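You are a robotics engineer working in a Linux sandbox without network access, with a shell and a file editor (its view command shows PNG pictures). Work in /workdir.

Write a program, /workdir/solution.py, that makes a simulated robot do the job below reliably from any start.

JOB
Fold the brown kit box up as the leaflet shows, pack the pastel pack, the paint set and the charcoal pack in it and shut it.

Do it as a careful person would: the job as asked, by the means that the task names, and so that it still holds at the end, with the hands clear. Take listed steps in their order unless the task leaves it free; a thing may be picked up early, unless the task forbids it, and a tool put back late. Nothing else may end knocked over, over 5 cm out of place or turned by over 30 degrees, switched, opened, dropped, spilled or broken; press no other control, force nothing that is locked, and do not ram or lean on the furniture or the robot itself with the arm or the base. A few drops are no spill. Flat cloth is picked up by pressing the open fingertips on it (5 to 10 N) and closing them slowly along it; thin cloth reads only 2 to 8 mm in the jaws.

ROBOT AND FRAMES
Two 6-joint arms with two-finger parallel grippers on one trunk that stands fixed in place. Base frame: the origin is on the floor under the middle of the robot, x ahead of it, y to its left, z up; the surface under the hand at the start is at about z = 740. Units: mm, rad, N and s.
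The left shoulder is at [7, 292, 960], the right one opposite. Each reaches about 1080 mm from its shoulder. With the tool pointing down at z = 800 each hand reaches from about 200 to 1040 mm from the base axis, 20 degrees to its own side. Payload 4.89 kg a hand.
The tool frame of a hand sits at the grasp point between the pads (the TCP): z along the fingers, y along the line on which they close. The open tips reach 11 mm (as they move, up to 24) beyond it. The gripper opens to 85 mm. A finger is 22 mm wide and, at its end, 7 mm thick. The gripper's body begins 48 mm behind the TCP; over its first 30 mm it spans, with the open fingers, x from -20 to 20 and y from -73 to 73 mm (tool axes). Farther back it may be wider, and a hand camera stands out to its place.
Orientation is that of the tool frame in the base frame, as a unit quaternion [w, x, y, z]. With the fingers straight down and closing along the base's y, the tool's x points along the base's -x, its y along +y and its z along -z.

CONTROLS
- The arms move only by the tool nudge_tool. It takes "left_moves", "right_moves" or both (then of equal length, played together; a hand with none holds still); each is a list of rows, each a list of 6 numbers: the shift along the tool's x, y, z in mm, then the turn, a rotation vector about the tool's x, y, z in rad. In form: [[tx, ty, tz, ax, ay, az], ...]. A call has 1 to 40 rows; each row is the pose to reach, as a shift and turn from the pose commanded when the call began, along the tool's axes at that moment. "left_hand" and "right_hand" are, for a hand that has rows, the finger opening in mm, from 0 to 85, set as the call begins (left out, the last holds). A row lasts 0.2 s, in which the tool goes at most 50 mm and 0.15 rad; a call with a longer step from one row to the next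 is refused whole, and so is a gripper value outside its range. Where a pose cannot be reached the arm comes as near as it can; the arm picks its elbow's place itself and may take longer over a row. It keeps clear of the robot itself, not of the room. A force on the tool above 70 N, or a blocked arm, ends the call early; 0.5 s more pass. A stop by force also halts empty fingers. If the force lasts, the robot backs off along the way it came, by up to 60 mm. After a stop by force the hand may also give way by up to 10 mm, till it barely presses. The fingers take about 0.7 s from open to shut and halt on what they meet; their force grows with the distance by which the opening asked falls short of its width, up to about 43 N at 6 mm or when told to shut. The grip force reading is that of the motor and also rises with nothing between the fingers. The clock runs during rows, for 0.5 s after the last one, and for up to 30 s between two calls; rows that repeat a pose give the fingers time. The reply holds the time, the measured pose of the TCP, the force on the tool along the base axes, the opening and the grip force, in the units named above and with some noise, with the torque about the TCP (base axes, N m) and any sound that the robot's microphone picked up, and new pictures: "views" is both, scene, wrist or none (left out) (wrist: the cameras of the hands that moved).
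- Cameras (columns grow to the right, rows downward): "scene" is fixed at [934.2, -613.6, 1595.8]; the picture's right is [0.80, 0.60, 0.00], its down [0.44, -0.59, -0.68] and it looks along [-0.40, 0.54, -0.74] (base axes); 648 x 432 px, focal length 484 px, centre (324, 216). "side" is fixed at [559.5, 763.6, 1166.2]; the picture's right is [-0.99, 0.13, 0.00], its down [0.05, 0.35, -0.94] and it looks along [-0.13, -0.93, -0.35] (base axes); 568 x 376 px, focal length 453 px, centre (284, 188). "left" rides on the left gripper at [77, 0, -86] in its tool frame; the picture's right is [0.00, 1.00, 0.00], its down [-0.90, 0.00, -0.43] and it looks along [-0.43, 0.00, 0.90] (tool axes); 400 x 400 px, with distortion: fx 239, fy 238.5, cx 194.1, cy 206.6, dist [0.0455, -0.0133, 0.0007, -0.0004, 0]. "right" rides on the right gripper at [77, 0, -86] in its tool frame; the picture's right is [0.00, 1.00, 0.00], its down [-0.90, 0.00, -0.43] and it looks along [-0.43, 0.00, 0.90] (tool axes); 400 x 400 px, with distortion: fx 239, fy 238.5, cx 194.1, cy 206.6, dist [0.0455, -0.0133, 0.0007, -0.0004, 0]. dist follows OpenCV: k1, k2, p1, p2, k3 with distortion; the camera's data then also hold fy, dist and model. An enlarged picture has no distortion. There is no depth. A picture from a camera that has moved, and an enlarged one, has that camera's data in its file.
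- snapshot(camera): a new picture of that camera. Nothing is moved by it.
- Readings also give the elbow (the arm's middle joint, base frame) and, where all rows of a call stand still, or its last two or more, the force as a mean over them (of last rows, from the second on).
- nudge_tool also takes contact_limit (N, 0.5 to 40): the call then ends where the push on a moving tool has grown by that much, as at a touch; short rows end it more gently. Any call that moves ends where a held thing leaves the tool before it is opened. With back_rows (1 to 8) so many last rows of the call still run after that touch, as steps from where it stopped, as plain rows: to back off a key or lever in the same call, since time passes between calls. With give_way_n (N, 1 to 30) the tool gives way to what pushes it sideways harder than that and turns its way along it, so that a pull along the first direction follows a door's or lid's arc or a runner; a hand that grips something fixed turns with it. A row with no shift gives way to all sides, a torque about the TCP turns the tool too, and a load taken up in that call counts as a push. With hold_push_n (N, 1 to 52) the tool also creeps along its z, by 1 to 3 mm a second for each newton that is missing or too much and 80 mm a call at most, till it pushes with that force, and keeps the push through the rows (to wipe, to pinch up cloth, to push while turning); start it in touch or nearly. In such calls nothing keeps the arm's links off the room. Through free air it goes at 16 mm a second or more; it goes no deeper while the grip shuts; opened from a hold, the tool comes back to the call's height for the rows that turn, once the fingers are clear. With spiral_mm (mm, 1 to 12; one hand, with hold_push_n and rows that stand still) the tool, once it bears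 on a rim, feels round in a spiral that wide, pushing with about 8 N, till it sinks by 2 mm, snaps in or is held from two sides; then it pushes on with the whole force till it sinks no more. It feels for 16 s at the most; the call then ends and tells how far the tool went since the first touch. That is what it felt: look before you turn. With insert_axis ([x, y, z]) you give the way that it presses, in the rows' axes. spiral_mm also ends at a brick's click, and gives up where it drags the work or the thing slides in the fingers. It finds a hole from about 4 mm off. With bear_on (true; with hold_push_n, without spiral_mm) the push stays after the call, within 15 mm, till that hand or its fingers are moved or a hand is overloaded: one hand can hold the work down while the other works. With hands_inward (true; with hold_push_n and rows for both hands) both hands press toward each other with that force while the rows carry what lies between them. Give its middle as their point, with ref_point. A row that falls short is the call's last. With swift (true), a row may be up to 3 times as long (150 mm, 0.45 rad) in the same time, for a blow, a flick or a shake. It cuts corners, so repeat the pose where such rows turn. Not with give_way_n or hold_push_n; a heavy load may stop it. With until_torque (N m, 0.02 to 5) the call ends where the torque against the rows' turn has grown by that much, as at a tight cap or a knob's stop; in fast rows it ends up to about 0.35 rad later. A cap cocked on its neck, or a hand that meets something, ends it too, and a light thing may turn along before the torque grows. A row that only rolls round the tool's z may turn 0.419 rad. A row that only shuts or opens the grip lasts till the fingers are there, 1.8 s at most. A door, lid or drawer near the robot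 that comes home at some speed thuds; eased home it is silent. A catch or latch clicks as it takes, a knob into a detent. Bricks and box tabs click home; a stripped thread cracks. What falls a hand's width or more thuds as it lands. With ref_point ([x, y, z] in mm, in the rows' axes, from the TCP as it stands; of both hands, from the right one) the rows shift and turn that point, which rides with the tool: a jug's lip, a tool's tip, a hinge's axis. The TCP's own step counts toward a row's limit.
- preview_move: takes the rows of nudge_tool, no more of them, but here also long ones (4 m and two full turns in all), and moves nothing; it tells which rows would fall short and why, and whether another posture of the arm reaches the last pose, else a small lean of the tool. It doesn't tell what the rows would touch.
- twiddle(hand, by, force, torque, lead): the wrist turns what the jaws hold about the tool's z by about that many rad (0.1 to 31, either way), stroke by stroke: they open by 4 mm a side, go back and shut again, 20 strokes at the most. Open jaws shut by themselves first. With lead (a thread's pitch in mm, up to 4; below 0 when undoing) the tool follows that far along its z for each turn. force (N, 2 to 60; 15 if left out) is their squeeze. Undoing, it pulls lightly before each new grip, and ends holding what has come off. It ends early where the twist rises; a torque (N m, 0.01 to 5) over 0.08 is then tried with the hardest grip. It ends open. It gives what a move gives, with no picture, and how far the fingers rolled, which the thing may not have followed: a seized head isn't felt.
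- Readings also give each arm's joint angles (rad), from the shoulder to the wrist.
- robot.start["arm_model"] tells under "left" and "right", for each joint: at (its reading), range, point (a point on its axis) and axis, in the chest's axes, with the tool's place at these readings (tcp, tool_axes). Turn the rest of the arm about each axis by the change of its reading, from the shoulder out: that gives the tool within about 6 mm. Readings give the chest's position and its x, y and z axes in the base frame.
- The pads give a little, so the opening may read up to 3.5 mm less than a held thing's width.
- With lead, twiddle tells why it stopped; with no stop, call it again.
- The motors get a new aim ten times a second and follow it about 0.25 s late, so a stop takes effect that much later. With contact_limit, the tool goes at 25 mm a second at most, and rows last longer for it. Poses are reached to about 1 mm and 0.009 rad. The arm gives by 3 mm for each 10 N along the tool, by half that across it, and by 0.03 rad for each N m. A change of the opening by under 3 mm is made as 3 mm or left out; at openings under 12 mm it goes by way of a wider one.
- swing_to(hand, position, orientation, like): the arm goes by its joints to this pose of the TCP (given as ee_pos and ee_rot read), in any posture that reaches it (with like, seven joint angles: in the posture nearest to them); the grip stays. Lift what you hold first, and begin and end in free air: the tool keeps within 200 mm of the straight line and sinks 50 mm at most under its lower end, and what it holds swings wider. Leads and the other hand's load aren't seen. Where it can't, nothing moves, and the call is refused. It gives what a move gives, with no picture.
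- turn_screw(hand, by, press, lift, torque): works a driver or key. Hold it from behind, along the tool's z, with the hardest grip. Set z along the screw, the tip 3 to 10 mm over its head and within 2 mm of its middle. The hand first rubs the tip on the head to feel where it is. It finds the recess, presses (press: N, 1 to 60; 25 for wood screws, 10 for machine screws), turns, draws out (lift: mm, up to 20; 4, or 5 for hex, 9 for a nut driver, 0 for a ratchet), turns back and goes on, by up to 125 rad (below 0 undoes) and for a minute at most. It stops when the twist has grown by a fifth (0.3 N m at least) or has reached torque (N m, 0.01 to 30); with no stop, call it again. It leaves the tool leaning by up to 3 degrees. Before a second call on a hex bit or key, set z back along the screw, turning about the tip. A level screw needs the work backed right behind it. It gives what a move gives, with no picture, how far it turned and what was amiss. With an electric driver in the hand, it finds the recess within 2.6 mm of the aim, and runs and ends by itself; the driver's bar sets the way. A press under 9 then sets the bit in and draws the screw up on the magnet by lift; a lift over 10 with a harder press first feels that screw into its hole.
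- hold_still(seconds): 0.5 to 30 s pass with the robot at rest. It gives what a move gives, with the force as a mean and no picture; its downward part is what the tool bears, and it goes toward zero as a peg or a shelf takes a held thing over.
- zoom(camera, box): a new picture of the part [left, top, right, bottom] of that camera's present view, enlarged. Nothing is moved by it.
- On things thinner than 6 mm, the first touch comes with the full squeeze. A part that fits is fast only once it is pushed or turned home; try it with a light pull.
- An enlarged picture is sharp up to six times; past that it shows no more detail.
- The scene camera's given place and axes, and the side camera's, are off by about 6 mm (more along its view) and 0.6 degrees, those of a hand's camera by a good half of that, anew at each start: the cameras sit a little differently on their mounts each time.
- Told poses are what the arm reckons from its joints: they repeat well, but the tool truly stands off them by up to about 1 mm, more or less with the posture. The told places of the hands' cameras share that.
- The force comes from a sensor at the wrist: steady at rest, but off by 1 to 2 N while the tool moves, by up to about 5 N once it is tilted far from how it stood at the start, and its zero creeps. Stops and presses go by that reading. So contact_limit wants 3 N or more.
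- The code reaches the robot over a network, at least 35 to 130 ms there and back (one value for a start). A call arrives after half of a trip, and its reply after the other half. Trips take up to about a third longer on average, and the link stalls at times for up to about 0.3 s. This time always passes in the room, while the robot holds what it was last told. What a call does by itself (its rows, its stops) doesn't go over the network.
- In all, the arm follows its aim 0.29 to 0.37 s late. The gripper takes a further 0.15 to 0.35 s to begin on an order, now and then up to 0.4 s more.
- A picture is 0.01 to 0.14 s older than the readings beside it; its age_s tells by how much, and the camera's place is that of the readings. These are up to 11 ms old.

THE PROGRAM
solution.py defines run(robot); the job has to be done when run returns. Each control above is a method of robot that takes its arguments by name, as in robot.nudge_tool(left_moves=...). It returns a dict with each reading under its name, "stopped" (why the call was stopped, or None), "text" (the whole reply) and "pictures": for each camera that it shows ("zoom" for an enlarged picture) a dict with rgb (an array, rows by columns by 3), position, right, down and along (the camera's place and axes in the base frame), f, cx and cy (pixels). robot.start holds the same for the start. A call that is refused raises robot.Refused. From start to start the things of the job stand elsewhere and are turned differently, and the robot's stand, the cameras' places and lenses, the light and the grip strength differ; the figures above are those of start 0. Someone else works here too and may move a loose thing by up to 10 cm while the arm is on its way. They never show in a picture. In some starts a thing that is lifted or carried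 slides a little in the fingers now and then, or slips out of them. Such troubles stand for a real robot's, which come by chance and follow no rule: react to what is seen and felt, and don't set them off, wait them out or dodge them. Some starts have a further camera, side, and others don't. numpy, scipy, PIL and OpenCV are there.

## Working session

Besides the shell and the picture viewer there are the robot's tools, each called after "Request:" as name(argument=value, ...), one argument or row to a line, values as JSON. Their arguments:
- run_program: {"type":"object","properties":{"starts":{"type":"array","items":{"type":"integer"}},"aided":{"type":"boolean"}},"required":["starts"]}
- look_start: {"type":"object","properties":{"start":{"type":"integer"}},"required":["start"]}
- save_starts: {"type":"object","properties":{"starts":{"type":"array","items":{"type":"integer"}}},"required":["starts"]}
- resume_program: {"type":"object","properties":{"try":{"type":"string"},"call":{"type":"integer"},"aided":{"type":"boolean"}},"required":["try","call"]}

Start 0 reads:
time: 0.0
left_ee_pos: [555.8, 70.7, 1074.5]
left_ee_rot: [0.0, 0.0, 1.0, 0.0]
left_wrist_force: [0.0, 0.0, 0.0]
left_wrist_torque: [0.0, 0.0, 0.0]
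left_finger_gap: 85.1
left_grip_force: 0.0
left_joint angles: [0.391, 0.246, 0.0, 1.468, 1.714, 1.571, 0.391]
left_elbow: [153.1, 373.9, 1372.0]
right_ee_pos: [615.4, -495.6, 1077.3]
right_ee_rot: [0.0, 0.0, 1.0, 0.0]
right_wrist_force: [0.0, 0.0, 0.0]
right_wrist_torque: [0.0, 0.0, 0.0]
right_finger_gap: 85.1
right_grip_force: 0.1
right_joint angles: [-0.377, 0.136, 0.0, 1.593, 1.728, 1.571, -0.377]
right_elbow: [116.3, -434.9, 1380.9]
chest position: [0.1, 0.0, 960.1]
chest axes: [[1.0, 0.0, 0.0], [0.0, 1.0, 0.0], [0.0, 0.0, 1.0]]
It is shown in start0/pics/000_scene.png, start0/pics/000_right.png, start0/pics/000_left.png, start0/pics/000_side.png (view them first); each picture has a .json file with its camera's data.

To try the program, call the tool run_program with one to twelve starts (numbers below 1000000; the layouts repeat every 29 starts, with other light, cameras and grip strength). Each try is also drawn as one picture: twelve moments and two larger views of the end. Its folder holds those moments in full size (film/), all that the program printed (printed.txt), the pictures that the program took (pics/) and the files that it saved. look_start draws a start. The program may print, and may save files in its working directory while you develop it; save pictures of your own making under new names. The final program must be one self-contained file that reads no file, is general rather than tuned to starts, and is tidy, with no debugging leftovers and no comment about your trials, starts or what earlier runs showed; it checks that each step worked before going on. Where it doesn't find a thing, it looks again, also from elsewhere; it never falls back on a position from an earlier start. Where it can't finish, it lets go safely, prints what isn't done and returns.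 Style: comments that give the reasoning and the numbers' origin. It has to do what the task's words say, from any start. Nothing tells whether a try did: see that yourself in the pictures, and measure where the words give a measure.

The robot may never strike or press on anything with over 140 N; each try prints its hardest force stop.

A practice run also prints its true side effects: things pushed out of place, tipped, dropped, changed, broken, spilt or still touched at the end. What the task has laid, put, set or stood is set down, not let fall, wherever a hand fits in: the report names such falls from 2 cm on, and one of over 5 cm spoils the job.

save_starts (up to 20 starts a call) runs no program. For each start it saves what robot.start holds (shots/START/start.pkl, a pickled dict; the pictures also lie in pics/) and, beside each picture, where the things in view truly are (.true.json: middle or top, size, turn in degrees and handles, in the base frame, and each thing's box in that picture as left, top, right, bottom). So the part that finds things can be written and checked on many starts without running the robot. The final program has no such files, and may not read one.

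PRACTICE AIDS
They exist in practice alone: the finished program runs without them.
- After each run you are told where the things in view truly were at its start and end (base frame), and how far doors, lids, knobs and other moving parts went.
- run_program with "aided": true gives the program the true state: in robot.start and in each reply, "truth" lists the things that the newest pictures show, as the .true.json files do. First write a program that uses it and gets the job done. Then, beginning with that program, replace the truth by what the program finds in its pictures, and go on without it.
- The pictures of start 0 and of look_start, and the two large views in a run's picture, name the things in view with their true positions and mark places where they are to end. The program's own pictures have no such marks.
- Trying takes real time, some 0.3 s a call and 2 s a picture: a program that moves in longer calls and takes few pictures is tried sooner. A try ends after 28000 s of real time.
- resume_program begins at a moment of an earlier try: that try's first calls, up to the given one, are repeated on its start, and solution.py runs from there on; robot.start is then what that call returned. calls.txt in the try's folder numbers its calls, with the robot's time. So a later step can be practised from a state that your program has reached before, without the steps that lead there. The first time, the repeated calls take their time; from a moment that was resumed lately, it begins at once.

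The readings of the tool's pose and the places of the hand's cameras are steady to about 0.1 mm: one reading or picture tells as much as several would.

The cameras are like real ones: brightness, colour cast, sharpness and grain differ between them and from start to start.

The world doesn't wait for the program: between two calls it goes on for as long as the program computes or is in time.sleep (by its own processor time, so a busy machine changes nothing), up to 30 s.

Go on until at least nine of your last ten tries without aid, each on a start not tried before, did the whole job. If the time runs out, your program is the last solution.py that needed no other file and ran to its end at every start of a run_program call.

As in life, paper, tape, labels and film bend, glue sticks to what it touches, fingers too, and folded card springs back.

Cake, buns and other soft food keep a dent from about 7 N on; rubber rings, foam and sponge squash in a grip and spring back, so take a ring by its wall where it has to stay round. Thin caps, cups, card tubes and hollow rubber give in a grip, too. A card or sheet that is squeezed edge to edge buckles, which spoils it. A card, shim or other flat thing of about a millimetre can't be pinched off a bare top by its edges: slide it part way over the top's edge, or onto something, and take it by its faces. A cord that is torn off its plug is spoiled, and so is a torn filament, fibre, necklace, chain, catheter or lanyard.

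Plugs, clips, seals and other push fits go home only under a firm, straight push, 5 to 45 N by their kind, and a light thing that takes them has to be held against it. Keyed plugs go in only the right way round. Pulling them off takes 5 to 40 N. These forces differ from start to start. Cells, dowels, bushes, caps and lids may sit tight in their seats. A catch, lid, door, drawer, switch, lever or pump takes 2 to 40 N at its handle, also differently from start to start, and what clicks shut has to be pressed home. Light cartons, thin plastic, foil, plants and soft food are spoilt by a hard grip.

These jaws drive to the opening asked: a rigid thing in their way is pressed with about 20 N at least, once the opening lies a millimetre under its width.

```bash
cd /workdir; ls -laR . | head -50; cat start0/pics/*.json; nproc; free -g; python3 -c "import sys,numpy,scipy,cv2,PIL;print(sys.version,numpy.__version__,scipy.__version__,cv2.__version__,PIL.__version__)"
```

```text
.:
total 16
drwxr-xr-x  4 agent agent 4096 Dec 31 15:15 .
drwxr-xr-x 22 root  root  4096 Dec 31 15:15 ..
drwxr-xr-x  2 agent agent 4096 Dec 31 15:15 pics
drwxr-xr-x  3 agent agent 4096 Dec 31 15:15 start0

./pics:
total 8
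drwxr-xr-x 2 agent agent 4096 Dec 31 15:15 .
drwxr-xr-x 4 agent agent 4096 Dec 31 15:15 ..

./start0:
total 12
drwxr-xr-x 3 agent agent 4096 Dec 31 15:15 .
drwxr-xr-x 4 agent agent 4096 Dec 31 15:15 ..
drwxr-xr-x 2 agent agent 4096 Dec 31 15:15 pics

./start0/pics:
total 1200
drwxr-xr-x 2 agent agent   4096 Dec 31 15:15 .
drwxr-xr-x 3 agent agent   4096 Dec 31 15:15 ..
-rw-r--r-- 1 agent agent    265 Jan  1  1970 000_left.json
-rw-r--r-- 1 agent agent 200075 Jan  1  1970 000_left.png
-rw-r--r-- 1 agent agent    271 Jan  1  1970 000_right.json
-rw-r--r-- 1 agent agent 244373 Jan  1  1970 000_right.png
-rw-r--r-- 1 agent agent    195 Jan  1  1970 000_scene.json
-rw-r--r-- 1 agent agent 432576 Jan  1  1970 000_scene.png
-rw-r--r-- 1 agent agent    193 Jan  1  1970 000_side.json
-rw-r--r-- 1 agent agent 319544 Jan  1  1970 000_side.png
{"position": [478.4, 70.8, 1160.1], "right": [0.001, 1.0, 0.0005], "down": [0.903, -0.0011, 0.4297], "along": [0.4297, 0.0, -0.903], "f": 239.0, "cx": 194.1, "cy": 206.6, "fy": 238.5, "dist": [0.0455, -0.0133, 0.0007, -0.0004, 0], "model": "radial", "age_s": 0.025}{"position": [537.8, -495.7, 1165.1], "right": [0.0009, 1.0, 0.0011], "down": [0.903, -0.0012, 0.4296], "along": [0.4296, 0.0006, -0.903], "f": 239.0, "cx": 194.1, "cy": 206.6, "fy": 238.5, "dist": [0.0455, -0.0133, 0.0007, -0.0004, 0], "model": "radial", "age_s": 0.038}{"position": [934.2, -613.6, 1595.8], "right": [0.8002, 0.5997, 0.0], "down": [0.4425, -0.5904, -0.675], "along": [-0.4048, 0.5401, -0.7379], "f": 483.8, "cx": 324.0, "cy": 216.0, "age_s": 0.116}{"position": [559.5, 763.6, 1166.2], "right": [-0.9909, 0.1346, 0.0], "down": [0.0473, 0.348, -0.9363], "along": [-0.1261, -0.9278, -0.3512], "f": 453.1, "cx": 284.0, "cy": 188.0, "age_s": 0.1}2
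               total        used        free      shared  buff/cache   available
Mem:               3           0           3           0           0           3
Swap:              0           0           0
3.13.15 (main, Aug  5 2026, 12:25:43) [GCC 15.3.0] 2.3.5 1.16.1 4.12.0 12.3.0
```

View /workdir/start0/pics/000_scene.png

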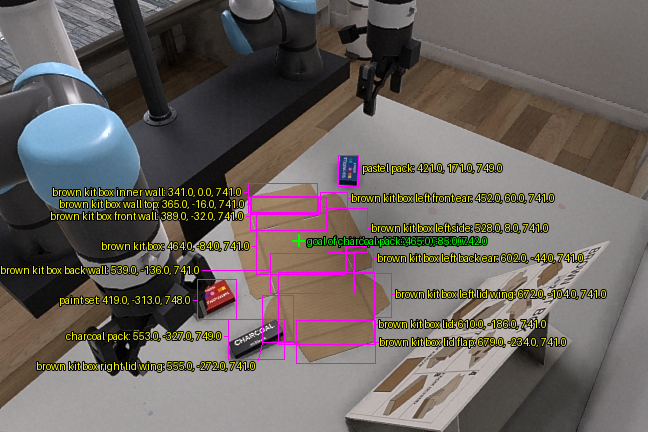

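View /workdir/start0/pics/000_right.png

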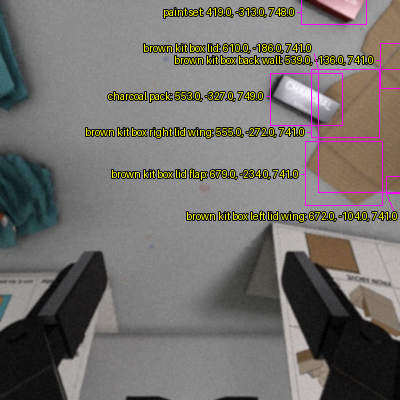

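View /workdir/start0/pics/000_left.png

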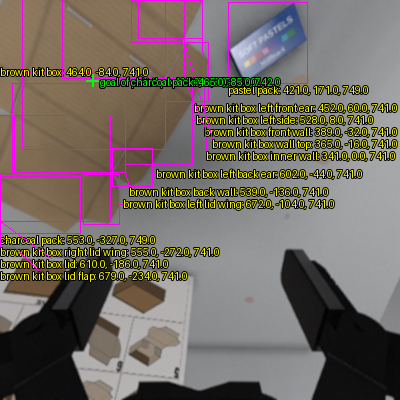

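View /workdir/start0/pics/000_side.png

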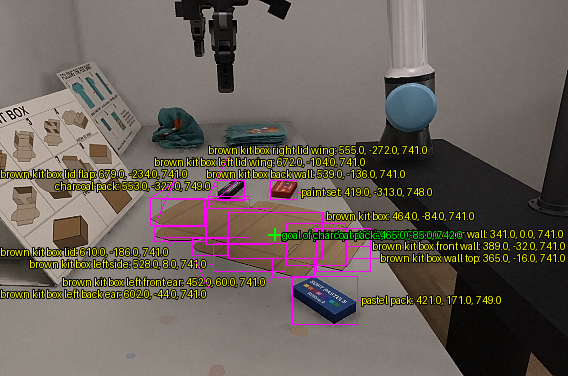

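Request:
save_starts(
  starts=[0,1,2,3,4,5,6,7,8,9,10,11,12,13,14,15,16,17,18,19],
)

```text
shots/0: start.pkl, pics/000_scene.true.json, pics/000_right.true.json, pics/000_left.true.json, pics/000_side.true.json
shots/1: start.pkl, pics/000_scene.true.json, pics/000_right.true.json, pics/000_left.true.json, pics/000_side.true.json
shots/2: start.pkl, pics/000_scene.true.json, pics/000_right.true.json, pics/000_left.true.json, pics/000_side.true.json
shots/3: start.pkl, pics/000_scene.true.json, pics/000_right.true.json, pics/000_left.true.json, pics/000_side.true.json
shots/4: start.pkl, pics/000_scene.true.json, pics/000_right.true.json, pics/000_left.true.json, pics/000_side.true.json
shots/5: start.pkl, pics/000_scene.true.json, pics/000_right.true.json, pics/000_left.true.json, pics/000_side.true.json
shots/6: start.pkl, pics/000_scene.true.json, pics/000_right.true.json, pics/000_left.true.json, pics/000_side.true.json
shots/7: start.pkl, pics/000_scene.true.json, pics/000_right.true.json, pics/000_left.true.json, pics/000_side.true.json
shots/8: start.pkl, pics/000_scene.true.json, pics/000_right.true.json, pics/000_left.true.json, pics/000_side.true.json
shots/9: start.pkl, pics/000_scene.true.json, pics/000_right.true.json, pics/000_left.true.json, pics/000_side.true.json
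shots/10: start.pkl, pics/000_scene.true.json, pics/000_right.true.json, pics/000_left.true.json, pics/000_side.true.json
shots/11: start.pkl, pics/000_scene.true.json, pics/000_right.true.json, pics/000_left.true.json, pics/000_side.true.json
shots/12: start.pkl, pics/000_scene.true.json, pics/000_right.true.json, pics/000_left.true.json, pics/000_side.true.json
shots/13: start.pkl, pics/000_scene.true.json, pics/000_right.true.json, pics/000_left.true.json, pics/000_side.true.json
shots/14: start.pkl, pics/000_scene.true.json, pics/000_right.true.json, pics/000_left.true.json, pics/000_side.true.json
shots/15: start.pkl, pics/000_scene.true.json, pics/000_right.true.json, pics/000_left.true.json, pics/000_side.true.json
shots/16: start.pkl, pics/000_scene.true.json, pics/000_right.true.json, pics/000_left.true.json, pics/000_side.true.json
shots/17: start.pkl, pics/000_scene.true.json, pics/000_right.true.json, pics/000_left.true.json, pics/000_side.true.json
shots/18: start.pkl, pics/000_scene.true.json, pics/000_right.true.json, pics/000_left.true.json, pics/000_side.true.json
shots/19: start.pkl, pics/000_scene.true.json, pics/000_right.true.json, pics/000_left.true.json, pics/000_side.true.json
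```

Request:
save_starts(
  starts=[20,21,22,23,24,25,26,27,28],
)

```text
shots/20: start.pkl, pics/000_scene.true.json, pics/000_right.true.json, pics/000_left.true.json, pics/000_side.true.json
shots/21: start.pkl, pics/000_scene.true.json, pics/000_right.true.json, pics/000_left.true.json, pics/000_side.true.json
shots/22: start.pkl, pics/000_scene.true.json, pics/000_right.true.json, pics/000_left.true.json, pics/000_side.true.json
shots/23: start.pkl, pics/000_scene.true.json, pics/000_right.true.json, pics/000_left.true.json, pics/000_side.true.json
shots/24: start.pkl, pics/000_scene.true.json, pics/000_right.true.json, pics/000_left.true.json, pics/000_side.true.json
shots/25: start.pkl, pics/000_scene.true.json, pics/000_right.true.json, pics/000_left.true.json, pics/000_side.true.json
shots/26: start.pkl, pics/000_scene.true.json, pics/000_right.true.json, pics/000_left.true.json, pics/000_side.true.json
shots/27: start.pkl, pics/000_scene.true.json, pics/000_right.true.json, pics/000_left.true.json, pics/000_side.true.json
shots/28: start.pkl, pics/000_scene.true.json, pics/000_right.true.json, pics/000_left.true.json, pics/000_side.true.json
```

```bash
cd /workdir; ls shots/0 shots/0/pics; cat shots/0/pics/000_scene.true.json; python3 -c "
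import pickle
s=pickle.load(open('shots/0/start.pkl','rb'))
for k,v in s.items():
    if k=='pictures':
        for c,p in v.items(): print(c,{kk:(vv if kk!='rgb' else vv.shape) for kk,vv in p.items()})
    else: print(k,v)
"
```

```text
shots/0:
pics
start.pkl

shots/0/pics:
000_left.json
000_left.png
000_left.true.json
000_right.json
000_right.png
000_right.true.json
000_scene.json
000_scene.png
000_scene.true.json
000_side.json
000_side.png
000_side.true.json
{"time_s": 0.0, "things": [{"name": "brown kit box", "centre": [464.0, -84.0, 741.0], "size": [172.0, 129.0, 2.0], "yaw": -125.0, "tilt": 0, "foot_top_z": [740.0, 742.0], "box": [256, 213, 345, 274]}, {"name": "pastel pack", "centre": [421.0, 171.0, 749.0], "size": [95.0, 48.0, 18.0], "yaw": 122.0, "tilt": 0, "foot_top_z": [740.0, 758.0], "box": [338, 155, 358, 186]}, {"name": "brown kit box inside", "top": [465.0, -85.0, 742.0], "size": [146.0, 96.0], "yaw": -125.0}, {"name": "paint set", "centre": [419.0, -313.0, 748.0], "size": [80.0, 52.0, 17.0], "yaw": -111.0, "tilt": 0, "foot_top_z": [740.0, 757.0], "box": [197, 279, 236, 319]}, {"name": "charcoal pack", "centre": [553.0, -327.0, 749.0], "size": [100.0, 32.0, 16.0], "yaw": 66.0, "tilt": 2, "foot_top_z": [740.0, 759.0], "box": [228, 319, 284, 359]}, {"name": "brown kit box left side", "centre": [528.0, 8.0, 741.0], "moves": "turns", "axis": [0.82, -0.57, 0.0], "pivot": [513.0, -14.0, 741.0], "now": 0.0, "shut_open": [90.0, 0.0], "box": [327, 208, 367, 252]}, {"name": "brown kit box left front ear", "centre": [452.0, 60.0, 741.0], "handles": [[428.0, 64.0, 741.0]], "moves": "turns", "axis": [0.57, 0.82, 0.0], "pivot": [477.0, 44.0, 741.0], "now": -0.0, "shut_open": [90.0, 0.0], "box": [320, 192, 347, 213]}, {"name": "brown kit box left back ear", "centre": [602.0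, -44.0, 741.0], "handles": [[614.0, -65.0, 741.0]], "moves": "turns", "axis": [-0.57, -0.82, 0.0], "pivot": [579.0, -27.0, 741.0], "now": 0.0, "shut_open": [90.0, 0.0], "box": [346, 246, 373, 272]}, {"name": "brown kit box front wall", "centre": [389.0, -32.0, 741.0], "moves": "turns", "axis": [0.57, 0.82, 0.0], "pivot": [410.0, -47.0, 741.0], "now": -0.0, "shut_open": [90.0, 0.0], "box": [250, 197, 326, 230]}, {"name": "brown kit box back wall", "centre": [539.0, -136.0, 741.0], "moves": "turns", "axis": [-0.57, -0.82, 0.0], "pivot": [517.0, -121.0, 741.0], "now": -0.0, "shut_open": [90.0, 0.0], "box": [270, 253, 354, 293]}, {"name": "brown kit box left lid wing", "centre": [672.0, -104.0, 741.0], "handles": [[693.0, -96.0, 741.0]], "moves": "turns", "axis": [0.82, -0.57, 0.0], "pivot": [658.0, -118.0, 741.0], "now": 0.0, "shut_open": [90.0, 0.0], "box": [353, 273, 391, 317]}, {"name": "brown kit box wall top", "centre": [365.0, -16.0, 741.0], "moves": "turns", "axis": [0.57, 0.82, 0.0], "pivot": [367.0, -17.0, 741.0], "now": 0.0, "shut_open": [90.0, 0.0], "box": [251, 196, 318, 214]}, {"name": "brown kit box inner wall", "centre": [341.0, 0.0, 741.0], "handles": [[326.0, 11.0, 741.0]], "moves": "turns", "axis": [0.57, 0.82, 0.0], "pivot": [363.0, -15.0, 741.0], "now": 0.0, "shut_open": [90.0, 0.0], "box": [248, 183, 317, 212]}, {"name": "brown kit box right lid wing", "centre": [555.0, -272.0, 741.0], "handles": [[555.0, -294.0, 741.0]], "moves": "turns", "axis": [-0.82, 0.57, 0.0], "pivot": [564.0, -254.0, 741.0], "now": -0.1, "shut_open": [90.0, 0.0], "box": [262, 295, 293, 342]}, {"name": "brown kit box lid", "centre": [610.0, -186.0, 741.0], "moves": "turns", "axis": [-0.57, -0.82, 0.0], "pivot": [560.0, -151.0, 741.0], "now": 0.0, "shut_open": [90.0, 0.0], "box":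 [278, 272, 374, 344]}, {"name": "brown kit box lid flap", "centre": [679.0, -234.0, 741.0], "handles": [[692.0, -242.0, 741.0]], "moves": "turns", "axis": [-0.57, -0.82, 0.0], "pivot": [661.0, -221.0, 741.0], "now": 0.0, "shut_open": [90.0, 0.0], "box": [296, 320, 375, 363]}]}stopped None
text time: 0.0
left_ee_pos: [555.8, 70.7, 1074.5]
left_ee_rot: [0.0, 0.0, 1.0, 0.0]
left_wrist_force: [0.0, 0.0, 0.0]
left_wrist_torque: [0.0, 0.0, 0.0]
left_finger_gap: 85.1
left_grip_force: 0.0
left_joint angles: [0.391, 0.246, 0.0, 1.468, 1.714, 1.571, 0.391]
left_elbow: [153.1, 373.9, 1372.0]
right_ee_pos: [615.4, -495.6, 1077.3]
right_ee_rot: [0.0, 0.0, 1.0, 0.0]
right_wrist_force: [0.0, 0.0, 0.0]
right_wrist_torque: [0.0, 0.0, 0.0]
right_finger_gap: 85.1
right_grip_force: 0.1
right_joint angles: [-0.377, 0.136, 0.0, 1.593, 1.728, 1.571, -0.377]
right_elbow: [116.3, -434.9, 1380.9]
chest position: [0.1, 0.0, 960.1]
chest axes: [[1.0, 0.0, 0.0], [0.0, 1.0, 0.0], [0.0, 0.0, 1.0]]
time 0.0
left_ee_pos [555.8, 70.7, 1074.5]
left_ee_rot [0.0, 0.0, 1.0, 0.0]
left_wrist_force [0.0, 0.0, 0.0]
left_wrist_torque [0.0, 0.0, 0.0]
left_finger_gap 85.1
left_grip_force 0.0
left_joint angles [0.391, 0.246, 0.0, 1.468, 1.714, 1.571, 0.391]
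left_elbow [153.1, 373.9, 1372.0]
right_ee_pos [615.4, -495.6, 1077.3]
right_ee_rot [0.0, 0.0, 1.0, 0.0]
right_wrist_force [0.0, 0.0, 0.0]
right_wrist_torque [0.0, 0.0, 0.0]
right_finger_gap 85.1
right_grip_force 0.1
right_joint angles [-0.377, 0.136, 0.0, 1.593, 1.728, 1.571, -0.377]
right_elbow [116.3, -434.9, 1380.9]
chest position [0.1, 0.0, 960.1]
chest axes [[1.0, 0.0, 0.0], [0.0, 1.0, 0.0], [0.0, 0.0, 1.0]]
scene {'position': array([ 934.2, -613.6, 1595.8]), 'right': array([0.8002, 0.5997, 0.    ]), 'down': array([ 0.4425, -0.5904, -0.675 ]), 'along': array([-0.4048,  0.5401, -0.7379]), 'f': 483.8, 'cx': 324.0, 'cy': 216.0, 'age_s': 0.116, 'rgb': (432, 648, 3)}
right {'position': array([ 537.8, -495.7, 1165.1]), 'right': array([9.0e-04, 1.0e+00, 1.1e-03]), 'down': array([ 0.903 , -0.0012,  0.4296]), 'along': array([ 4.296e-01,  6.000e-04, -9.030e-01]), 'f': 239.0, 'cx': 194.1, 'cy': 206.6, 'fy': 238.5, 'dist': array([ 0.0455, -0.0133,  0.0007, -0.0004,  0.    ]), 'model': 'radial', 'age_s': 0.038, 'rgb': (400, 400, 3)}
left {'position': array([ 478.4,   70.8, 1160.1]), 'right': array([1.e-03, 1.e+00, 5.e-04]), 'down': array([ 0.903 , -0.0011,  0.4297]), 'along': array([ 0.4297,  0.    , -0.903 ]), 'f': 239.0, 'cx': 194.1, 'cy': 206.6, 'fy': 238.5, 'dist': array([ 0.0455, -0.0133,  0.0007, -0.0004,  0.    ]), 'model': 'radial', 'age_s': 0.025, 'rgb': (400, 400, 3)}
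side {'position': array([ 559.5,  763.6, 1166.2]), 'right': array([-0.9909,  0.1346,  0.    ]), 'down': array([ 0.0473,  0.348 , -0.9363]), 'along': array([-0.1261, -0.9278, -0.3512]), 'f': 453.1, 'cx': 284.0, 'cy': 188.0, 'age_s': 0.1, 'rgb': (376, 568, 3)}
arm_model {'left': {'at': [0.39095, 0.24609, 0.0, 1.4673, 1.71322, 1.57045, 0.39095], 'range': [[-2.96706, 2.96706], [-1.65806, 1.95477], [0.0, 0.0], [0.03491, 2.86234], [-1.15192, 4.76475], [-2.96706, 2.96706], [-3.05433, 3.05433]], 'point': [[60.0, 420.0, 0.0], [7.4, 292.4, 0.0], [7.4, 292.4, 0.0], [153.0, 374.1, 412.2], [511.8, 226.2, 356.5], [463.4, 108.8, 356.5], [555.8, 70.7, 256.5]], 'axis': [[0.0, 0.0, -1.0], [0.381, 0.9246, 0.0], [0.0, 0.0, 0.0], [0.381, 0.9246, 0.0], [-0.381, -0.9246, 0.0], [0.9246, -0.381, -0.0001], [0.0003, 0.0003, 1.0]], 'slides': [False, False, False, False, False, False, False], 'tcp': [555.8, 70.7, 114.5], 'tool_axes': [[-1.0, -0.0001, 0.0003], [-0.0001, 1.0, -0.0003], [-0.0003, -0.0003, -1.0]]}, 'right': {'at': [-0.37682, 0.13544, 0.0, 1.59296, 1.72788, 1.5708, -0.37682], 'range': [[-2.96706, 2.96706], [-1.65806, 1.95477], [0.0, 0.0], [0.03491, 2.86234], [-1.15192, 4.76475], [-2.96706, 2.96706], [-3.05433, 3.05433]], 'point': [[60.0, -420.0, 0.0], [110.8, -291.7, 0.0], [110.8, -291.7, 0.0], [116.0, -434.6, 421.1], [475.9, -577.1, 359.6], [522.7, -459.0, 359.6], [615.6, -495.8, 259.5]], 'axis': [[0.0, 0.0, 1.0], [0.368, 0.9298, 0.0], [0.0, 0.0, 0.0], [0.368, 0.9298, 0.0], [-0.368, -0.9298, 0.0], [-0.9298, 0.368, 0.0005], [-0.0004, 0.0003, -1.0]], 'slides': [False, False, False, False, False, False, False], 'tcp': [615.6, -495.7, 117.5], 'tool_axes': [[-1.0, 0.0, 0.0004], [0.0, 1.0, 0.0003], [-0.0004, 0.0003, -1.0]]}}
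```

```bash
cd /workdir; mkdir -p v; cat > mont.py <<'E'
import sys,cv2,numpy as np
def mont(ims,cols,out,labels=None):
    h=max(i.shape[0] for i in ims);w=max(i.shape[1] for i in ims)
    rows=(len(ims)+cols-1)//cols
    M=np.zeros((rows*h,cols*w,3),np.uint8)
    for k,i in enumerate(ims):
        i=i.copy()
        if labels: cv2.putText(i,str(labels[k]),(5,18),0,0.55,(0,255,255),2)
        M[k//cols*h:k//cols*h+i.shape[0],k%cols*w:k%cols*w+i.shape[1]]=i
    cv2.imwrite(out,M)
if __name__=='__main__':
    out=sys.argv[1];cols=int(sys.argv[2]);fs=sys.argv[3:]
    mont([cv2.imread(f) for f in fs],cols,out,[f.split('/')[-1] if 'shots' not in f else f.split('/')[1] for f in fs])
E
python3 mont.py v/a.png 3 shots/{0,1,2,3,4,5,6,7,8}/pics/000_scene.png
python3 - <<'E'
import json,pickle
for s in range(29):
    T={}
    for c in ['scene','left','right','side']:
        try:
            for t in json.load(open(f'shots/{s}/pics/000_{c}.true.json'))['things']: T[t['name']]=t
        except Exception as e: pass
    st=pickle.load(open(f'shots/{s}/start.pkl','rb'))
    print(s,list(st['pictures']),st['left_ee_pos'],st['right_ee_pos'],st['chest position'])
    for n,t in T.items():
        if 'size' in t: print('   ',n,t.get('centre',t.get('top')),t['size'],t['yaw'])
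E
```

```text
0 ['scene', 'right', 'left', 'side'] [555.8, 70.7, 1074.5] [615.4, -495.6, 1077.3] [0.1, 0.0, 960.1]
    brown kit box [464.0, -84.0, 741.0] [172.0, 129.0, 2.0] -125.0
    pastel pack [421.0, 171.0, 749.0] [95.0, 48.0, 18.0] 122.0
    brown kit box inside [465.0, -85.0, 742.0] [146.0, 96.0] -125.0
    paint set [419.0, -313.0, 748.0] [80.0, 52.0, 17.0] -111.0
    charcoal pack [553.0, -327.0, 749.0] [100.0, 32.0, 16.0] 66.0
1 ['scene', 'right', 'left', 'side'] [594.7, 315.1, 1018.2] [619.7, -171.3, 988.7] [-0.0, 0.1, 960.0]
    brown kit box [376.0, 52.0, 741.0] [172.0, 129.0, 2.0] -71.0
    pastel pack [361.0, 372.0, 749.0] [95.0, 48.0, 18.0] 74.0
    brown kit box inside [378.0, 52.0, 742.0] [146.0, 96.0] -71.0
    paint set [306.0, -174.0, 748.0] [80.0, 52.0, 17.0] 86.0
    charcoal pack [456.0, -159.0, 748.0] [100.0, 32.0, 16.0] -75.0
    leaflet [802.0, 117.0, 873.0] [420.0, 193.0, 265.0] -84.0
2 ['scene', 'right', 'left', 'side'] [560.4, 5.4, 1078.0] [540.4, -494.0, 1080.4] [0.1, -0.1, 960.0]
    brown kit box [425.0, -108.0, 741.0] [172.0, 129.0, 2.0] -73.0
    pastel pack [359.0, 138.0, 749.0] [95.0, 48.0, 18.0] -92.0
    brown kit box inside [426.0, -108.0, 742.0] [146.0, 96.0] -73.0
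    paint set [342.0, -332.0, 748.0] [80.0, 52.0, 17.0] 124.0
    charcoal pack [499.0, -355.0, 748.0] [100.0, 32.0, 16.0] -172.0
    leaflet [860.0, -158.0, 873.0] [420.0, 193.0, 265.0] -108.0
3 ['scene', 'right', 'left', 'side'] [588.2, 144.2, 1001.3] [564.7, -375.6, 1013.4] [0.0, 0.1, 960.0]
    brown kit box [423.0, 3.0, 741.0] [172.0, 129.0, 2.0] -59.0
    pastel pack [391.0, 242.0, 749.0] [95.0, 48.0, 18.0] 38.0
    brown kit box inside [424.0, 3.0, 742.0] [146.0, 96.0] -59.0
    paint set [381.0, -342.0, 748.0] [80.0, 52.0, 17.0] -18.0
    charcoal pack [496.0, -312.0, 748.0] [100.0, 32.0, 16.0] -30.0
    leaflet [859.0, -99.0, 873.0] [420.0, 193.0, 265.0] -81.0
4 ['scene', 'right', 'left', 'side'] [545.6, 127.5, 1012.1] [614.7, -453.6, 1029.1] [-0.1, 0.1, 960.2]
    brown kit box [440.0, -7.0, 741.0] [172.0, 129.0, 2.0] -74.0
    pastel pack [399.0, 232.0, 749.0] [95.0, 48.0, 18.0] -130.0
    brown kit box inside [441.0, -7.0, 742.0] [146.0, 96.0] -74.0
    paint set [346.0, -289.0, 748.0] [80.0, 52.0, 17.0] 87.0
    charcoal pack [477.0, -244.0, 748.0] [100.0, 32.0, 16.0] 141.0
5 ['scene', 'right', 'left', 'side'] [661.7, 61.0, 997.3] [529.5, -352.8, 976.0] [0.2, 0.1, 960.0]
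    brown kit box [457.0, -26.0, 741.0] [172.0, 129.0, 2.0] -90.0
    pastel pack [366.0, 190.0, 749.0] [95.0, 48.0, 18.0] -136.0
    brown kit box inside [458.0, -26.0, 742.0] [146.0, 96.0] -90.0
    paint set [394.0, -314.0, 748.0] [80.0, 52.0, 17.0] -43.0
    charcoal pack [509.0, -335.0, 748.0] [100.0, 32.0, 16.0] 11.0
    leaflet [854.0, -24.0, 873.0] [420.0, 193.0, 265.0] -95.0
6 ['scene', 'right', 'left', 'side'] [561.4, 307.3, 1067.9] [648.9, -261.1, 1002.2] [0.0, -0.0, 959.9]
    brown kit box [417.0, 70.0, 741.0] [172.0, 129.0, 2.0] -96.0
    pastel pack [406.0, 333.0, 749.0] [95.0, 48.0, 18.0] 134.0
    brown kit box inside [418.0, 70.0, 742.0] [146.0, 96.0] -96.0
    paint set [343.0, -225.0, 748.0] [80.0, 52.0, 17.0] 163.0
    charcoal pack [486.0, -187.0, 748.0] [100.0, 32.0, 16.0] -43.0
    leaflet [845.0, -13.0, 873.0] [420.0, 193.0, 265.0] -91.0
7 ['scene', 'right', 'left', 'side'] [546.5, 125.2, 1056.3] [627.6, -505.2, 1000.8] [0.1, -0.0, 960.2]
    brown kit box [423.0, -63.0, 741.0] [172.0, 129.0, 2.0] -82.0
    pastel pack [395.0, 268.0, 749.0] [95.0, 48.0, 18.0] 74.0
    brown kit box inside [424.0, -63.0, 742.0] [146.0, 96.0] -82.0
    paint set [402.0, -282.0, 748.0] [80.0, 52.0, 17.0] 29.0
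    charcoal pack [514.0, -307.0, 748.0] [100.0, 32.0, 16.0] -107.0
8 ['scene', 'right', 'left', 'side'] [495.9, 333.2, 1032.3] [548.1, -115.6, 1080.2] [-0.0, 0.1, 959.9]
    brown kit box [538.0, 137.0, 741.0] [172.0, 129.0, 2.0] -110.0
    pastel pack [495.0, 339.0, 749.0] [95.0, 48.0, 18.0] -24.0
    brown kit box inside [539.0, 136.0, 742.0] [146.0, 96.0] -110.0
    paint set [477.0, -254.0, 748.0] [80.0, 52.0, 17.0] 29.0
    charcoal pack [614.0, -169.0, 748.0] [100.0, 32.0, 16.0] 93.0
9 ['scene', 'right', 'left', 'side'] [649.8, 243.5, 1021.9] [598.2, -411.1, 1038.6] [-0.2, -0.1, 960.0]
    brown kit box [388.0, 44.0, 741.0] [172.0, 129.0, 2.0] -100.0
    pastel pack [330.0, 255.0, 749.0] [95.0, 48.0, 18.0] -49.0
    brown kit box inside [389.0, 44.0, 742.0] [146.0, 96.0] -100.0
    paint set [360.0, -229.0, 748.0] [80.0, 52.0, 17.0] -100.0
    charcoal pack [426.0, -314.0, 748.0] [100.0, 32.0, 16.0] -175.0
    leaflet [794.0, -97.0, 873.0] [420.0, 193.0, 265.0] -107.0
10 ['scene', 'right', 'left', 'side'] [682.7, 277.2, 1064.8] [709.1, -280.5, 987.7] [0.1, 0.1, 959.8]
    brown kit box [489.0, 53.0, 741.0] [172.0, 129.0, 2.0] -107.0
    pastel pack [402.0, 232.0, 750.0] [95.0, 48.0, 18.0] -112.0
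    brown kit box inside [490.0, 52.0, 742.0] [146.0, 96.0] -107.0
    paint set [401.0, -221.0, 748.0] [80.0, 52.0, 17.0] 76.0
    charcoal pack [550.0, -245.0, 748.0] [100.0, 32.0, 16.0] 106.0
    leaflet [901.0, 51.0, 873.0] [420.0, 193.0, 265.0] -80.0
11 ['scene', 'right', 'left', 'side'] [543.6, 136.3, 1076.3] [547.7, -371.0, 1080.8] [-0.0, -0.3, 960.1]
    brown kit box [522.0, -60.0, 741.0] [172.0, 129.0, 2.0] -69.0
    pastel pack [484.0, 126.0, 749.0] [95.0, 48.0, 18.0] 15.0
    brown kit box inside [523.0, -60.0, 742.0] [146.0, 96.0] -69.0
    paint set [482.0, -331.0, 748.0] [80.0, 52.0, 17.0] -92.0
    charcoal pack [588.0, -390.0, 748.0] [100.0, 32.0, 16.0] 169.0
12 ['scene', 'right', 'left', 'side'] [559.2, 33.9, 1048.5] [491.7, -452.5, 988.4] [0.1, -0.0, 960.0]
    brown kit box [450.0, -153.0, 741.0] [172.0, 129.0, 2.0] -124.0
    pastel pack [365.0, 164.0, 749.0] [95.0, 48.0, 18.0] -96.0
    brown kit box inside [451.0, -154.0, 742.0] [146.0, 96.0] -124.0
    paint set [383.0, -395.0, 748.0] [80.0, 52.0, 17.0] 127.0
    charcoal pack [490.0, -407.0, 748.0] [100.0, 32.0, 16.0] 105.0
13 ['scene', 'right', 'left', 'side'] [537.4, 158.8, 1052.4] [511.6, -308.7, 1047.3] [0.1, -0.0, 960.2]
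    brown kit box [417.0, 43.0, 741.0] [172.0, 129.0, 2.0] -77.0
    pastel pack [353.0, 214.0, 750.0] [95.0, 48.0, 18.0] 111.0
    brown kit box inside [418.0, 43.0, 742.0] [146.0, 96.0] -77.0
    paint set [294.0, -228.0, 748.0] [80.0, 52.0, 17.0] -92.0
    charcoal pack [460.0, -276.0, 748.0] [100.0, 32.0, 16.0] -4.0
    leaflet [799.0, -22.0, 873.0] [420.0, 193.0, 265.0] -95.0
14 ['scene', 'right', 'left', 'side'] [557.9, 52.0, 1051.7] [554.7, -401.7, 1020.5] [0.1, 0.1, 960.0]
    brown kit box [424.0, -23.0, 741.0] [172.0, 129.0, 2.0] -74.0
    pastel pack [400.0, 184.0, 749.0] [95.0, 48.0, 18.0] 81.0
    brown kit box inside [425.0, -23.0, 742.0] [146.0, 96.0] -74.0
    paint set [354.0, -336.0, 748.0] [80.0, 52.0, 17.0] -18.0
    charcoal pack [469.0, -315.0, 748.0] [100.0, 32.0, 16.0] -17.0
    leaflet [854.0, -19.0, 873.0] [420.0, 193.0, 265.0] -98.0
15 ['scene', 'right', 'left', 'side'] [556.6, 62.9, 1072.9] [652.5, -464.6, 1006.5] [0.1, -0.0, 960.0]
    brown kit box [497.0, -56.0, 741.0] [172.0, 129.0, 2.0] -52.0
    pastel pack [442.0, 223.0, 749.0] [95.0, 48.0, 18.0] 116.0
    brown kit box inside [498.0, -55.0, 742.0] [146.0, 96.0] -52.0
    paint set [399.0, -283.0, 748.0] [80.0, 52.0, 17.0] 137.0
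    charcoal pack [528.0, -357.0, 748.0] [100.0, 32.0, 16.0] -12.0
16 ['scene', 'right', 'left', 'side'] [544.0, 134.0, 1079.5] [680.1, -430.7, 982.6] [-0.1, -0.1, 960.0]
    brown kit box [419.0, 8.0, 741.0] [172.0, 129.0, 2.0] -55.0
    pastel pack [348.0, 310.0, 749.0] [95.0, 48.0, 18.0] -23.0
    brown kit box inside [420.0, 9.0, 742.0] [146.0, 96.0] -55.0
    paint set [345.0, -239.0, 748.0] [80.0, 52.0, 17.0] 49.0
    charcoal pack [468.0, -278.0, 748.0] [100.0, 32.0, 16.0] -81.0
17 ['scene', 'right', 'left', 'side'] [549.9, 109.5, 1037.1] [572.6, -508.6, 975.4] [-0.0, 0.1, 960.1]
    brown kit box [379.0, -51.0, 741.0] [172.0, 129.0, 2.0] -75.0
    pastel pack [361.0, 246.0, 749.0] [95.0, 48.0, 18.0] 103.0
    brown kit box inside [381.0, -51.0, 742.0] [146.0, 96.0] -75.0
    paint set [346.0, -354.0, 748.0] [80.0, 52.0, 17.0] -110.0
    charcoal pack [457.0, -333.0, 748.0] [100.0, 32.0, 16.0] 94.0
    leaflet [800.0, 9.0, 873.0] [420.0, 193.0, 265.0] -93.0
    folded shirt [363.0, -790.0, 750.0] [189.0, 229.0, 21.0] -91.0
18 ['scene', 'right', 'left', 'side'] [539.7, 153.0, 1072.2] [557.0, -257.9, 1060.8] [0.0, -0.1, 960.0]
    brown kit box [367.0, -23.0, 741.0] [172.0, 129.0, 2.0] -96.0
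    pastel pack [338.0, 280.0, 749.0] [95.0, 48.0, 18.0] 33.0
    brown kit box inside [368.0, -23.0, 742.0] [146.0, 96.0] -96.0
    paint set [302.0, -220.0, 748.0] [80.0, 52.0, 17.0] 127.0
    charcoal pack [428.0, -208.0, 748.0] [100.0, 32.0, 16.0] -175.0
    leaflet [794.0, 70.0, 873.0] [420.0, 193.0, 265.0] -92.0
19 ['scene', 'right', 'left', 'side'] [590.7, 73.9, 1038.0] [475.2, -427.2, 1021.0] [0.2, 0.1, 960.2]
    brown kit box [450.0, -29.0, 741.0] [172.0, 129.0, 2.0] -74.0
    pastel pack [392.0, 206.0, 749.0] [95.0, 48.0, 18.0] -168.0
    brown kit box inside [451.0, -29.0, 742.0] [146.0, 96.0] -74.0
    paint set [381.0, -341.0, 748.0] [80.0, 52.0, 17.0] -127.0
    charcoal pack [489.0, -355.0, 748.0] [100.0, 32.0, 16.0] 65.0
    leaflet [853.0, -14.0, 873.0] [420.0, 193.0, 265.0] -76.0
20 ['scene', 'right', 'left', 'side'] [567.0, 180.6, 1077.5] [650.0, -298.0, 1017.3] [-0.0, 0.1, 959.9]
    brown kit box [368.0, 31.0, 741.0] [172.0, 129.0, 2.0] -117.0
    pastel pack [330.0, 262.0, 749.0] [95.0, 48.0, 18.0] -66.0
    brown kit box inside [369.0, 31.0, 742.0] [146.0, 96.0] -117.0
    paint set [306.0, -250.0, 748.0] [80.0, 52.0, 17.0] 94.0
    charcoal pack [445.0, -254.0, 748.0] [100.0, 32.0, 16.0] -41.0
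    leaflet [806.0, -60.0, 873.0] [420.0, 193.0, 265.0] -82.0
21 ['scene', 'right', 'left', 'side'] [554.0, 88.6, 1075.9] [650.8, -465.8, 1005.6] [0.2, 0.1, 960.0]
    brown kit box [418.0, -42.0, 741.0] [172.0, 129.0, 2.0] -105.0
    pastel pack [329.0, 251.0, 749.0] [95.0, 48.0, 18.0] -82.0
    brown kit box inside [419.0, -42.0, 742.0] [146.0, 96.0] -105.0
    paint set [332.0, -310.0, 748.0] [80.0, 52.0, 17.0] -84.0
    charcoal pack [464.0, -363.0, 748.0] [100.0, 32.0, 16.0] -65.0
    leaflet [803.0, -84.0, 873.0] [420.0, 193.0, 265.0] -95.0
22 ['scene', 'right', 'left', 'side'] [580.0, 166.8, 1047.8] [677.5, -368.3, 1074.7] [0.1, 0.0, 960.0]
    brown kit box [389.0, -15.0, 741.0] [172.0, 129.0, 2.0] -94.0
    pastel pack [330.0, 251.0, 749.0] [95.0, 48.0, 18.0] 74.0
    brown kit box inside [391.0, -15.0, 742.0] [146.0, 96.0] -94.0
    paint set [314.0, -300.0, 748.0] [80.0, 52.0, 17.0] -110.0
    charcoal pack [417.0, -258.0, 748.0] [100.0, 32.0, 16.0] 52.0
    leaflet [806.0, -79.0, 873.0] [420.0, 193.0, 265.0] -95.0
23 ['scene', 'right', 'left', 'side'] [646.1, 33.8, 993.6] [498.8, -384.0, 977.2] [-0.1, 0.2, 960.1]
    brown kit box [448.0, -79.0, 741.0] [172.0, 129.0, 2.0] -123.0
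    pastel pack [462.0, 175.0, 749.0] [95.0, 48.0, 18.0] 95.0
    brown kit box inside [449.0, -79.0, 742.0] [146.0, 96.0] -123.0
    paint set [437.0, -340.0, 748.0] [80.0, 52.0, 17.0] -78.0
    charcoal pack [522.0, -308.0, 749.0] [100.0, 32.0, 16.0] 98.0
    leaflet [893.0, -144.0, 873.0] [420.0, 193.0, 265.0] -91.0
24 ['scene', 'right', 'left', 'side'] [627.0, 147.4, 984.1] [483.2, -349.7, 1003.6] [0.2, 0.2, 959.8]
    brown kit box [468.0, -13.0, 741.0] [172.0, 129.0, 2.0] -60.0
    pastel pack [381.0, 263.0, 749.0] [95.0, 48.0, 18.0] 14.0
    brown kit box inside [469.0, -13.0, 742.0] [146.0, 96.0] -60.0
    paint set [385.0, -297.0, 748.0] [80.0, 52.0, 17.0] -19.0
    charcoal pack [506.0, -316.0, 748.0] [100.0, 32.0, 16.0] 98.0
    leaflet [860.0, 6.0, 873.0] [420.0, 193.0, 265.0] -87.0
25 ['scene', 'right', 'left', 'side'] [597.8, 168.4, 1001.9] [629.9, -270.0, 988.7] [0.0, -0.1, 959.9]
    brown kit box [532.0, 55.0, 741.0] [172.0, 129.0, 2.0] -78.0
    pastel pack [505.0, 260.0, 749.0] [95.0, 48.0, 18.0] 146.0
    brown kit box inside [533.0, 55.0, 742.0] [146.0, 96.0] -78.0
    paint set [481.0, -242.0, 748.0] [80.0, 52.0, 17.0] -57.0
    charcoal pack [591.0, -294.0, 748.0] [100.0, 32.0, 16.0] 98.0
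26 ['scene', 'right', 'left', 'side'] [652.2, 242.6, 1048.4] [545.9, -362.7, 1020.5] [0.1, 0.1, 959.8]
    brown kit box [463.0, 7.0, 741.0] [172.0, 129.0, 2.0] -108.0
    pastel pack [462.0, 289.0, 749.0] [95.0, 48.0, 18.0] -84.0
    brown kit box inside [464.0, 6.0, 742.0] [146.0, 96.0] -108.0
    paint set [422.0, -255.0, 748.0] [80.0, 52.0, 17.0] -96.0
    charcoal pack [552.0, -294.0, 748.0] [100.0, 32.0, 16.0] -2.0
    leaflet [896.0, -19.0, 873.0] [420.0, 193.0, 265.0] -95.0
27 ['scene', 'right', 'left', 'side'] [666.5, 192.3, 1039.5] [567.7, -265.9, 1075.5] [-0.0, 0.3, 960.0]
    brown kit box [474.0, 33.0, 741.0] [172.0, 129.0, 2.0] -59.0
    pastel pack [394.0, 223.0, 749.0] [95.0, 48.0, 18.0] -135.0
    brown kit box inside [475.0, 33.0, 742.0] [146.0, 96.0] -59.0
    paint set [426.0, -263.0, 748.0] [80.0, 52.0, 17.0] -112.0
    charcoal pack [556.0, -221.0, 748.0] [100.0, 32.0, 16.0] -4.0
    leaflet [899.0, -49.0, 873.0] [420.0, 193.0, 265.0] -93.0
28 ['scene', 'right', 'left', 'side'] [593.8, 69.4, 1002.9] [613.2, -459.9, 984.4] [0.1, 0.1, 960.1]
    brown kit box [506.0, -55.0, 741.0] [172.0, 129.0, 2.0] -123.0
    pastel pack [414.0, 146.0, 750.0] [95.0, 48.0, 18.0] -114.0
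    brown kit box inside [507.0, -56.0, 742.0] [146.0, 96.0] -123.0
    paint set [425.0, -317.0, 748.0] [80.0, 52.0, 17.0] -93.0
    charcoal pack [514.0, -396.0, 748.0] [100.0, 32.0, 16.0] 179.0
```

View /workdir/v/a.png

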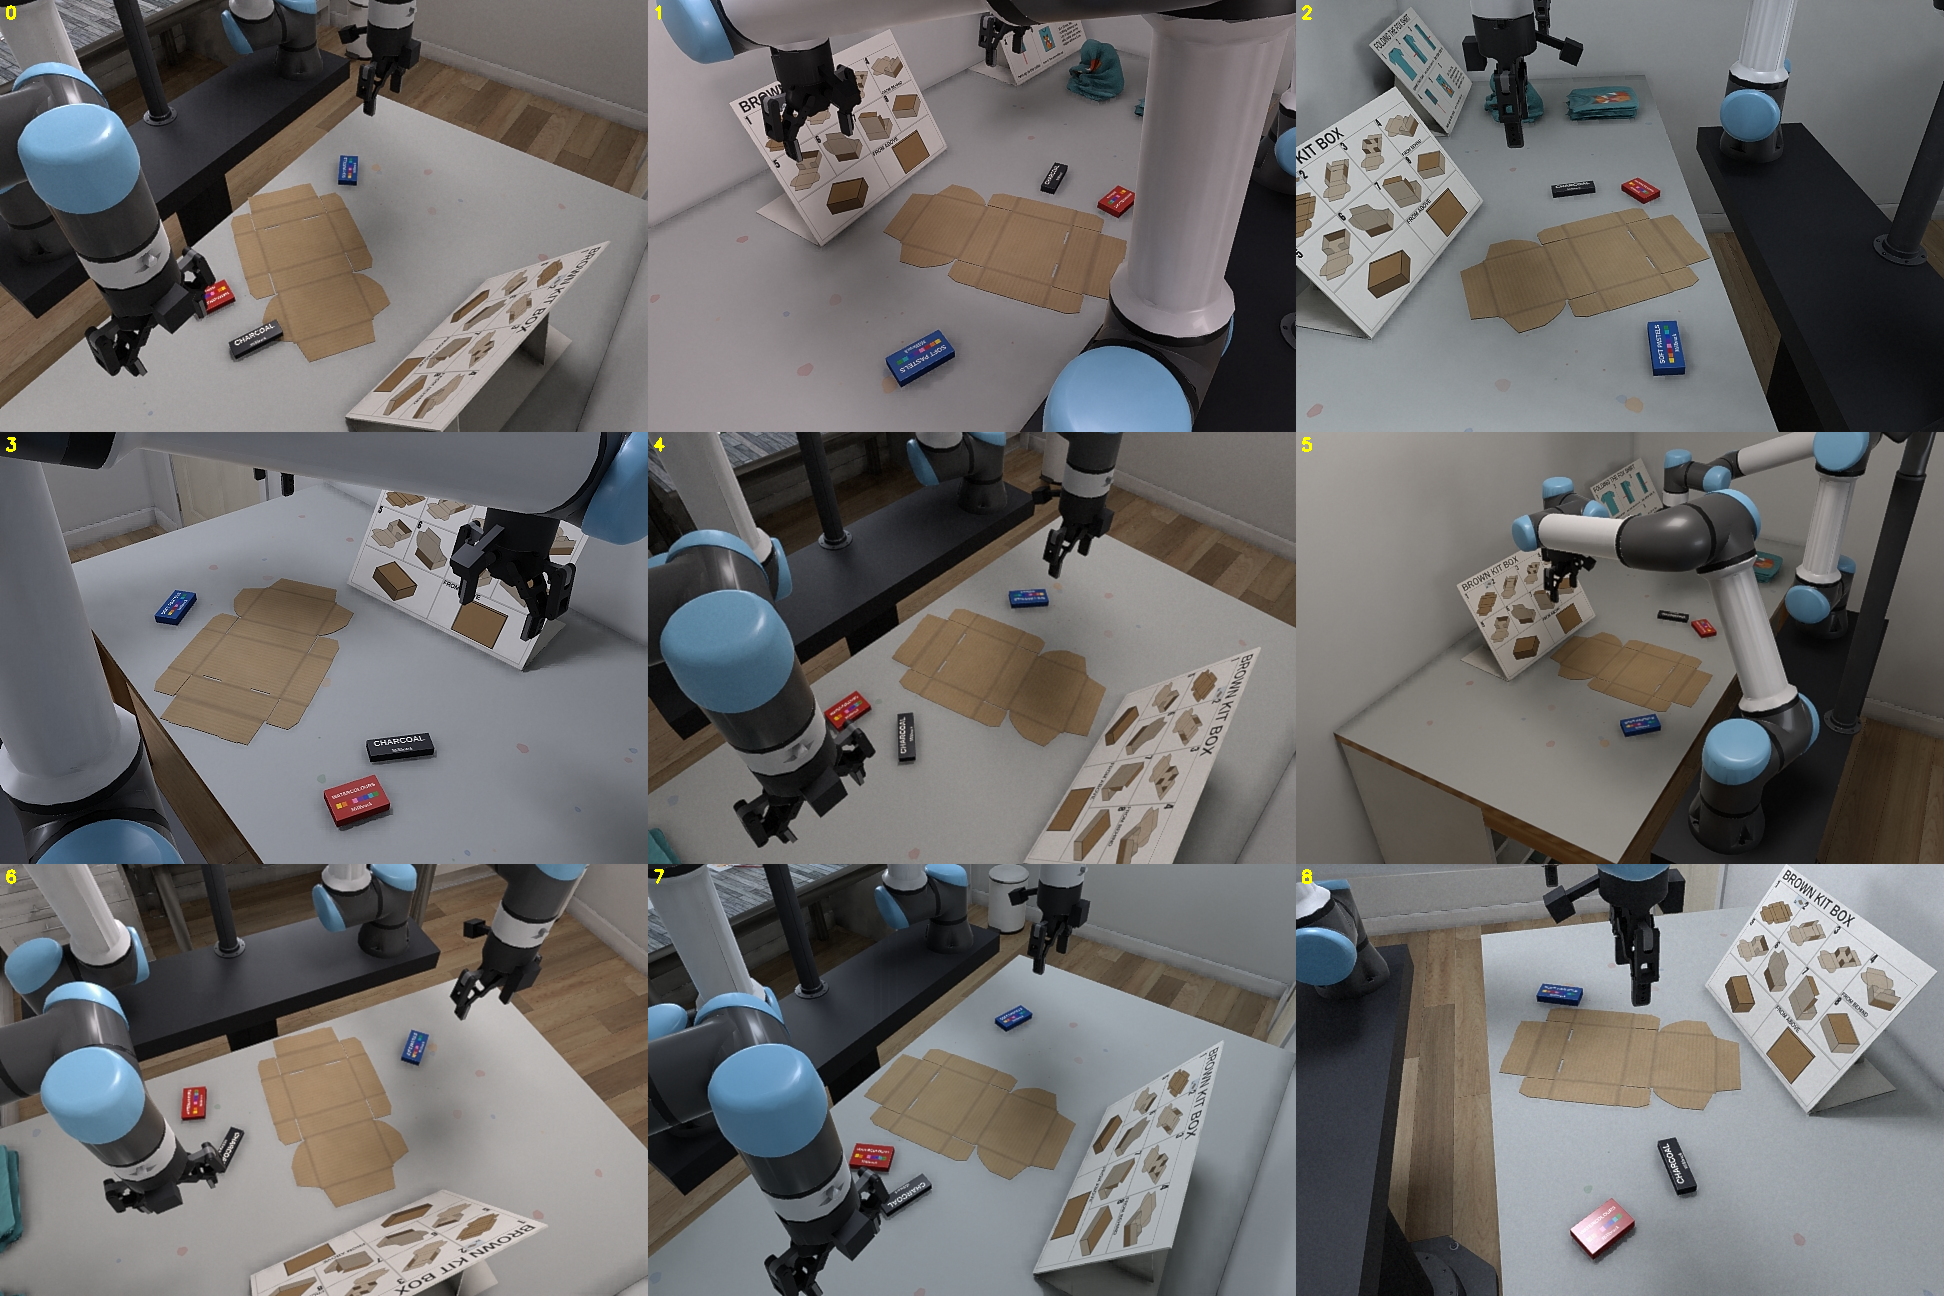

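```bash
cd /workdir; cat > lib0.py <<'E'
import numpy as np, cv2, json, pickle
from scipy.spatial.transform import Rotation as Rot
def q2R(q): return Rot.from_quat([q[1],q[2],q[3],q[0]]).as_matrix()
def R2q(R):
    q=Rot.from_matrix(R).as_quat(); return [q[3],q[0],q[1],q[2]]
DOWN=np.array([[-1,0,0],[0,1,0],[0,0,-1.]])
def Rz(a): return Rot.from_rotvec([0,0,a]).as_matrix()
def Ry(a): return Rot.from_rotvec([0,a,0]).as_matrix()
def Rx(a): return Rot.from_rotvec([a,0,0]).as_matrix()
class B:
    def __init__(s,robot):
        s.r=robot; s.last=robot.start; s.n=0
        s.cmd={h:(np.array(robot.start[h+'_ee_pos'],float),q2R(robot.start[h+'_ee_rot'])) for h in('left','right')}
    def go(s,h,p,R,grip=None,step=40,**kw):
        p0,R0=s.cmd[h]; p=np.array(p,float)
        rv=Rot.from_matrix(R0.T@R).as_rotvec(); d=R0.T@(p-p0)
        n=int(max(1,np.ceil(np.linalg.norm(d)/step),np.ceil(np.linalg.norm(rv)/0.14)))
        rows=[list(d*k/n)+list(rv*k/n) for k in range(1,n+1)]
        a={h+'_moves':rows}
        if grip is not None: a[h+'_hand']=grip
        s.last=s.r.nudge_tool(**a,**kw); s.cmd[h]=(p,R)
        print(h,p.round(1),s.last[h+'_ee_pos'],s.last['stopped'],s.last[h+'_wrist_force'])
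        return s.last
E
cat lib0.py > solution.py; cat >> solution.py <<'E'
def run(robot):
    b=B(robot)
    b.go('right',[500,-450,1080],DOWN)
    b.go('left',[640,-24,1020],Ry(-0.55)@DOWN,views='both')
    robot.zoom(camera='left',box=[0,0,400,400])
    for x in (0,100,200):
      for y in (0,100):
        robot.zoom(camera='left',box=[x,y+40,x+200,y+240])
    b.go('left',[560,-24,1060],Ry(0.44)@DOWN,views='both')
    r=robot.zoom(camera='left',box=[0,0,400,400])
    print(r['text']); print({k:v for k,v in r['pictures']['zoom'].items() if k!='rgb'},r['pictures']['zoom']['rgb'].shape)
E
```

```text
(no output)
```

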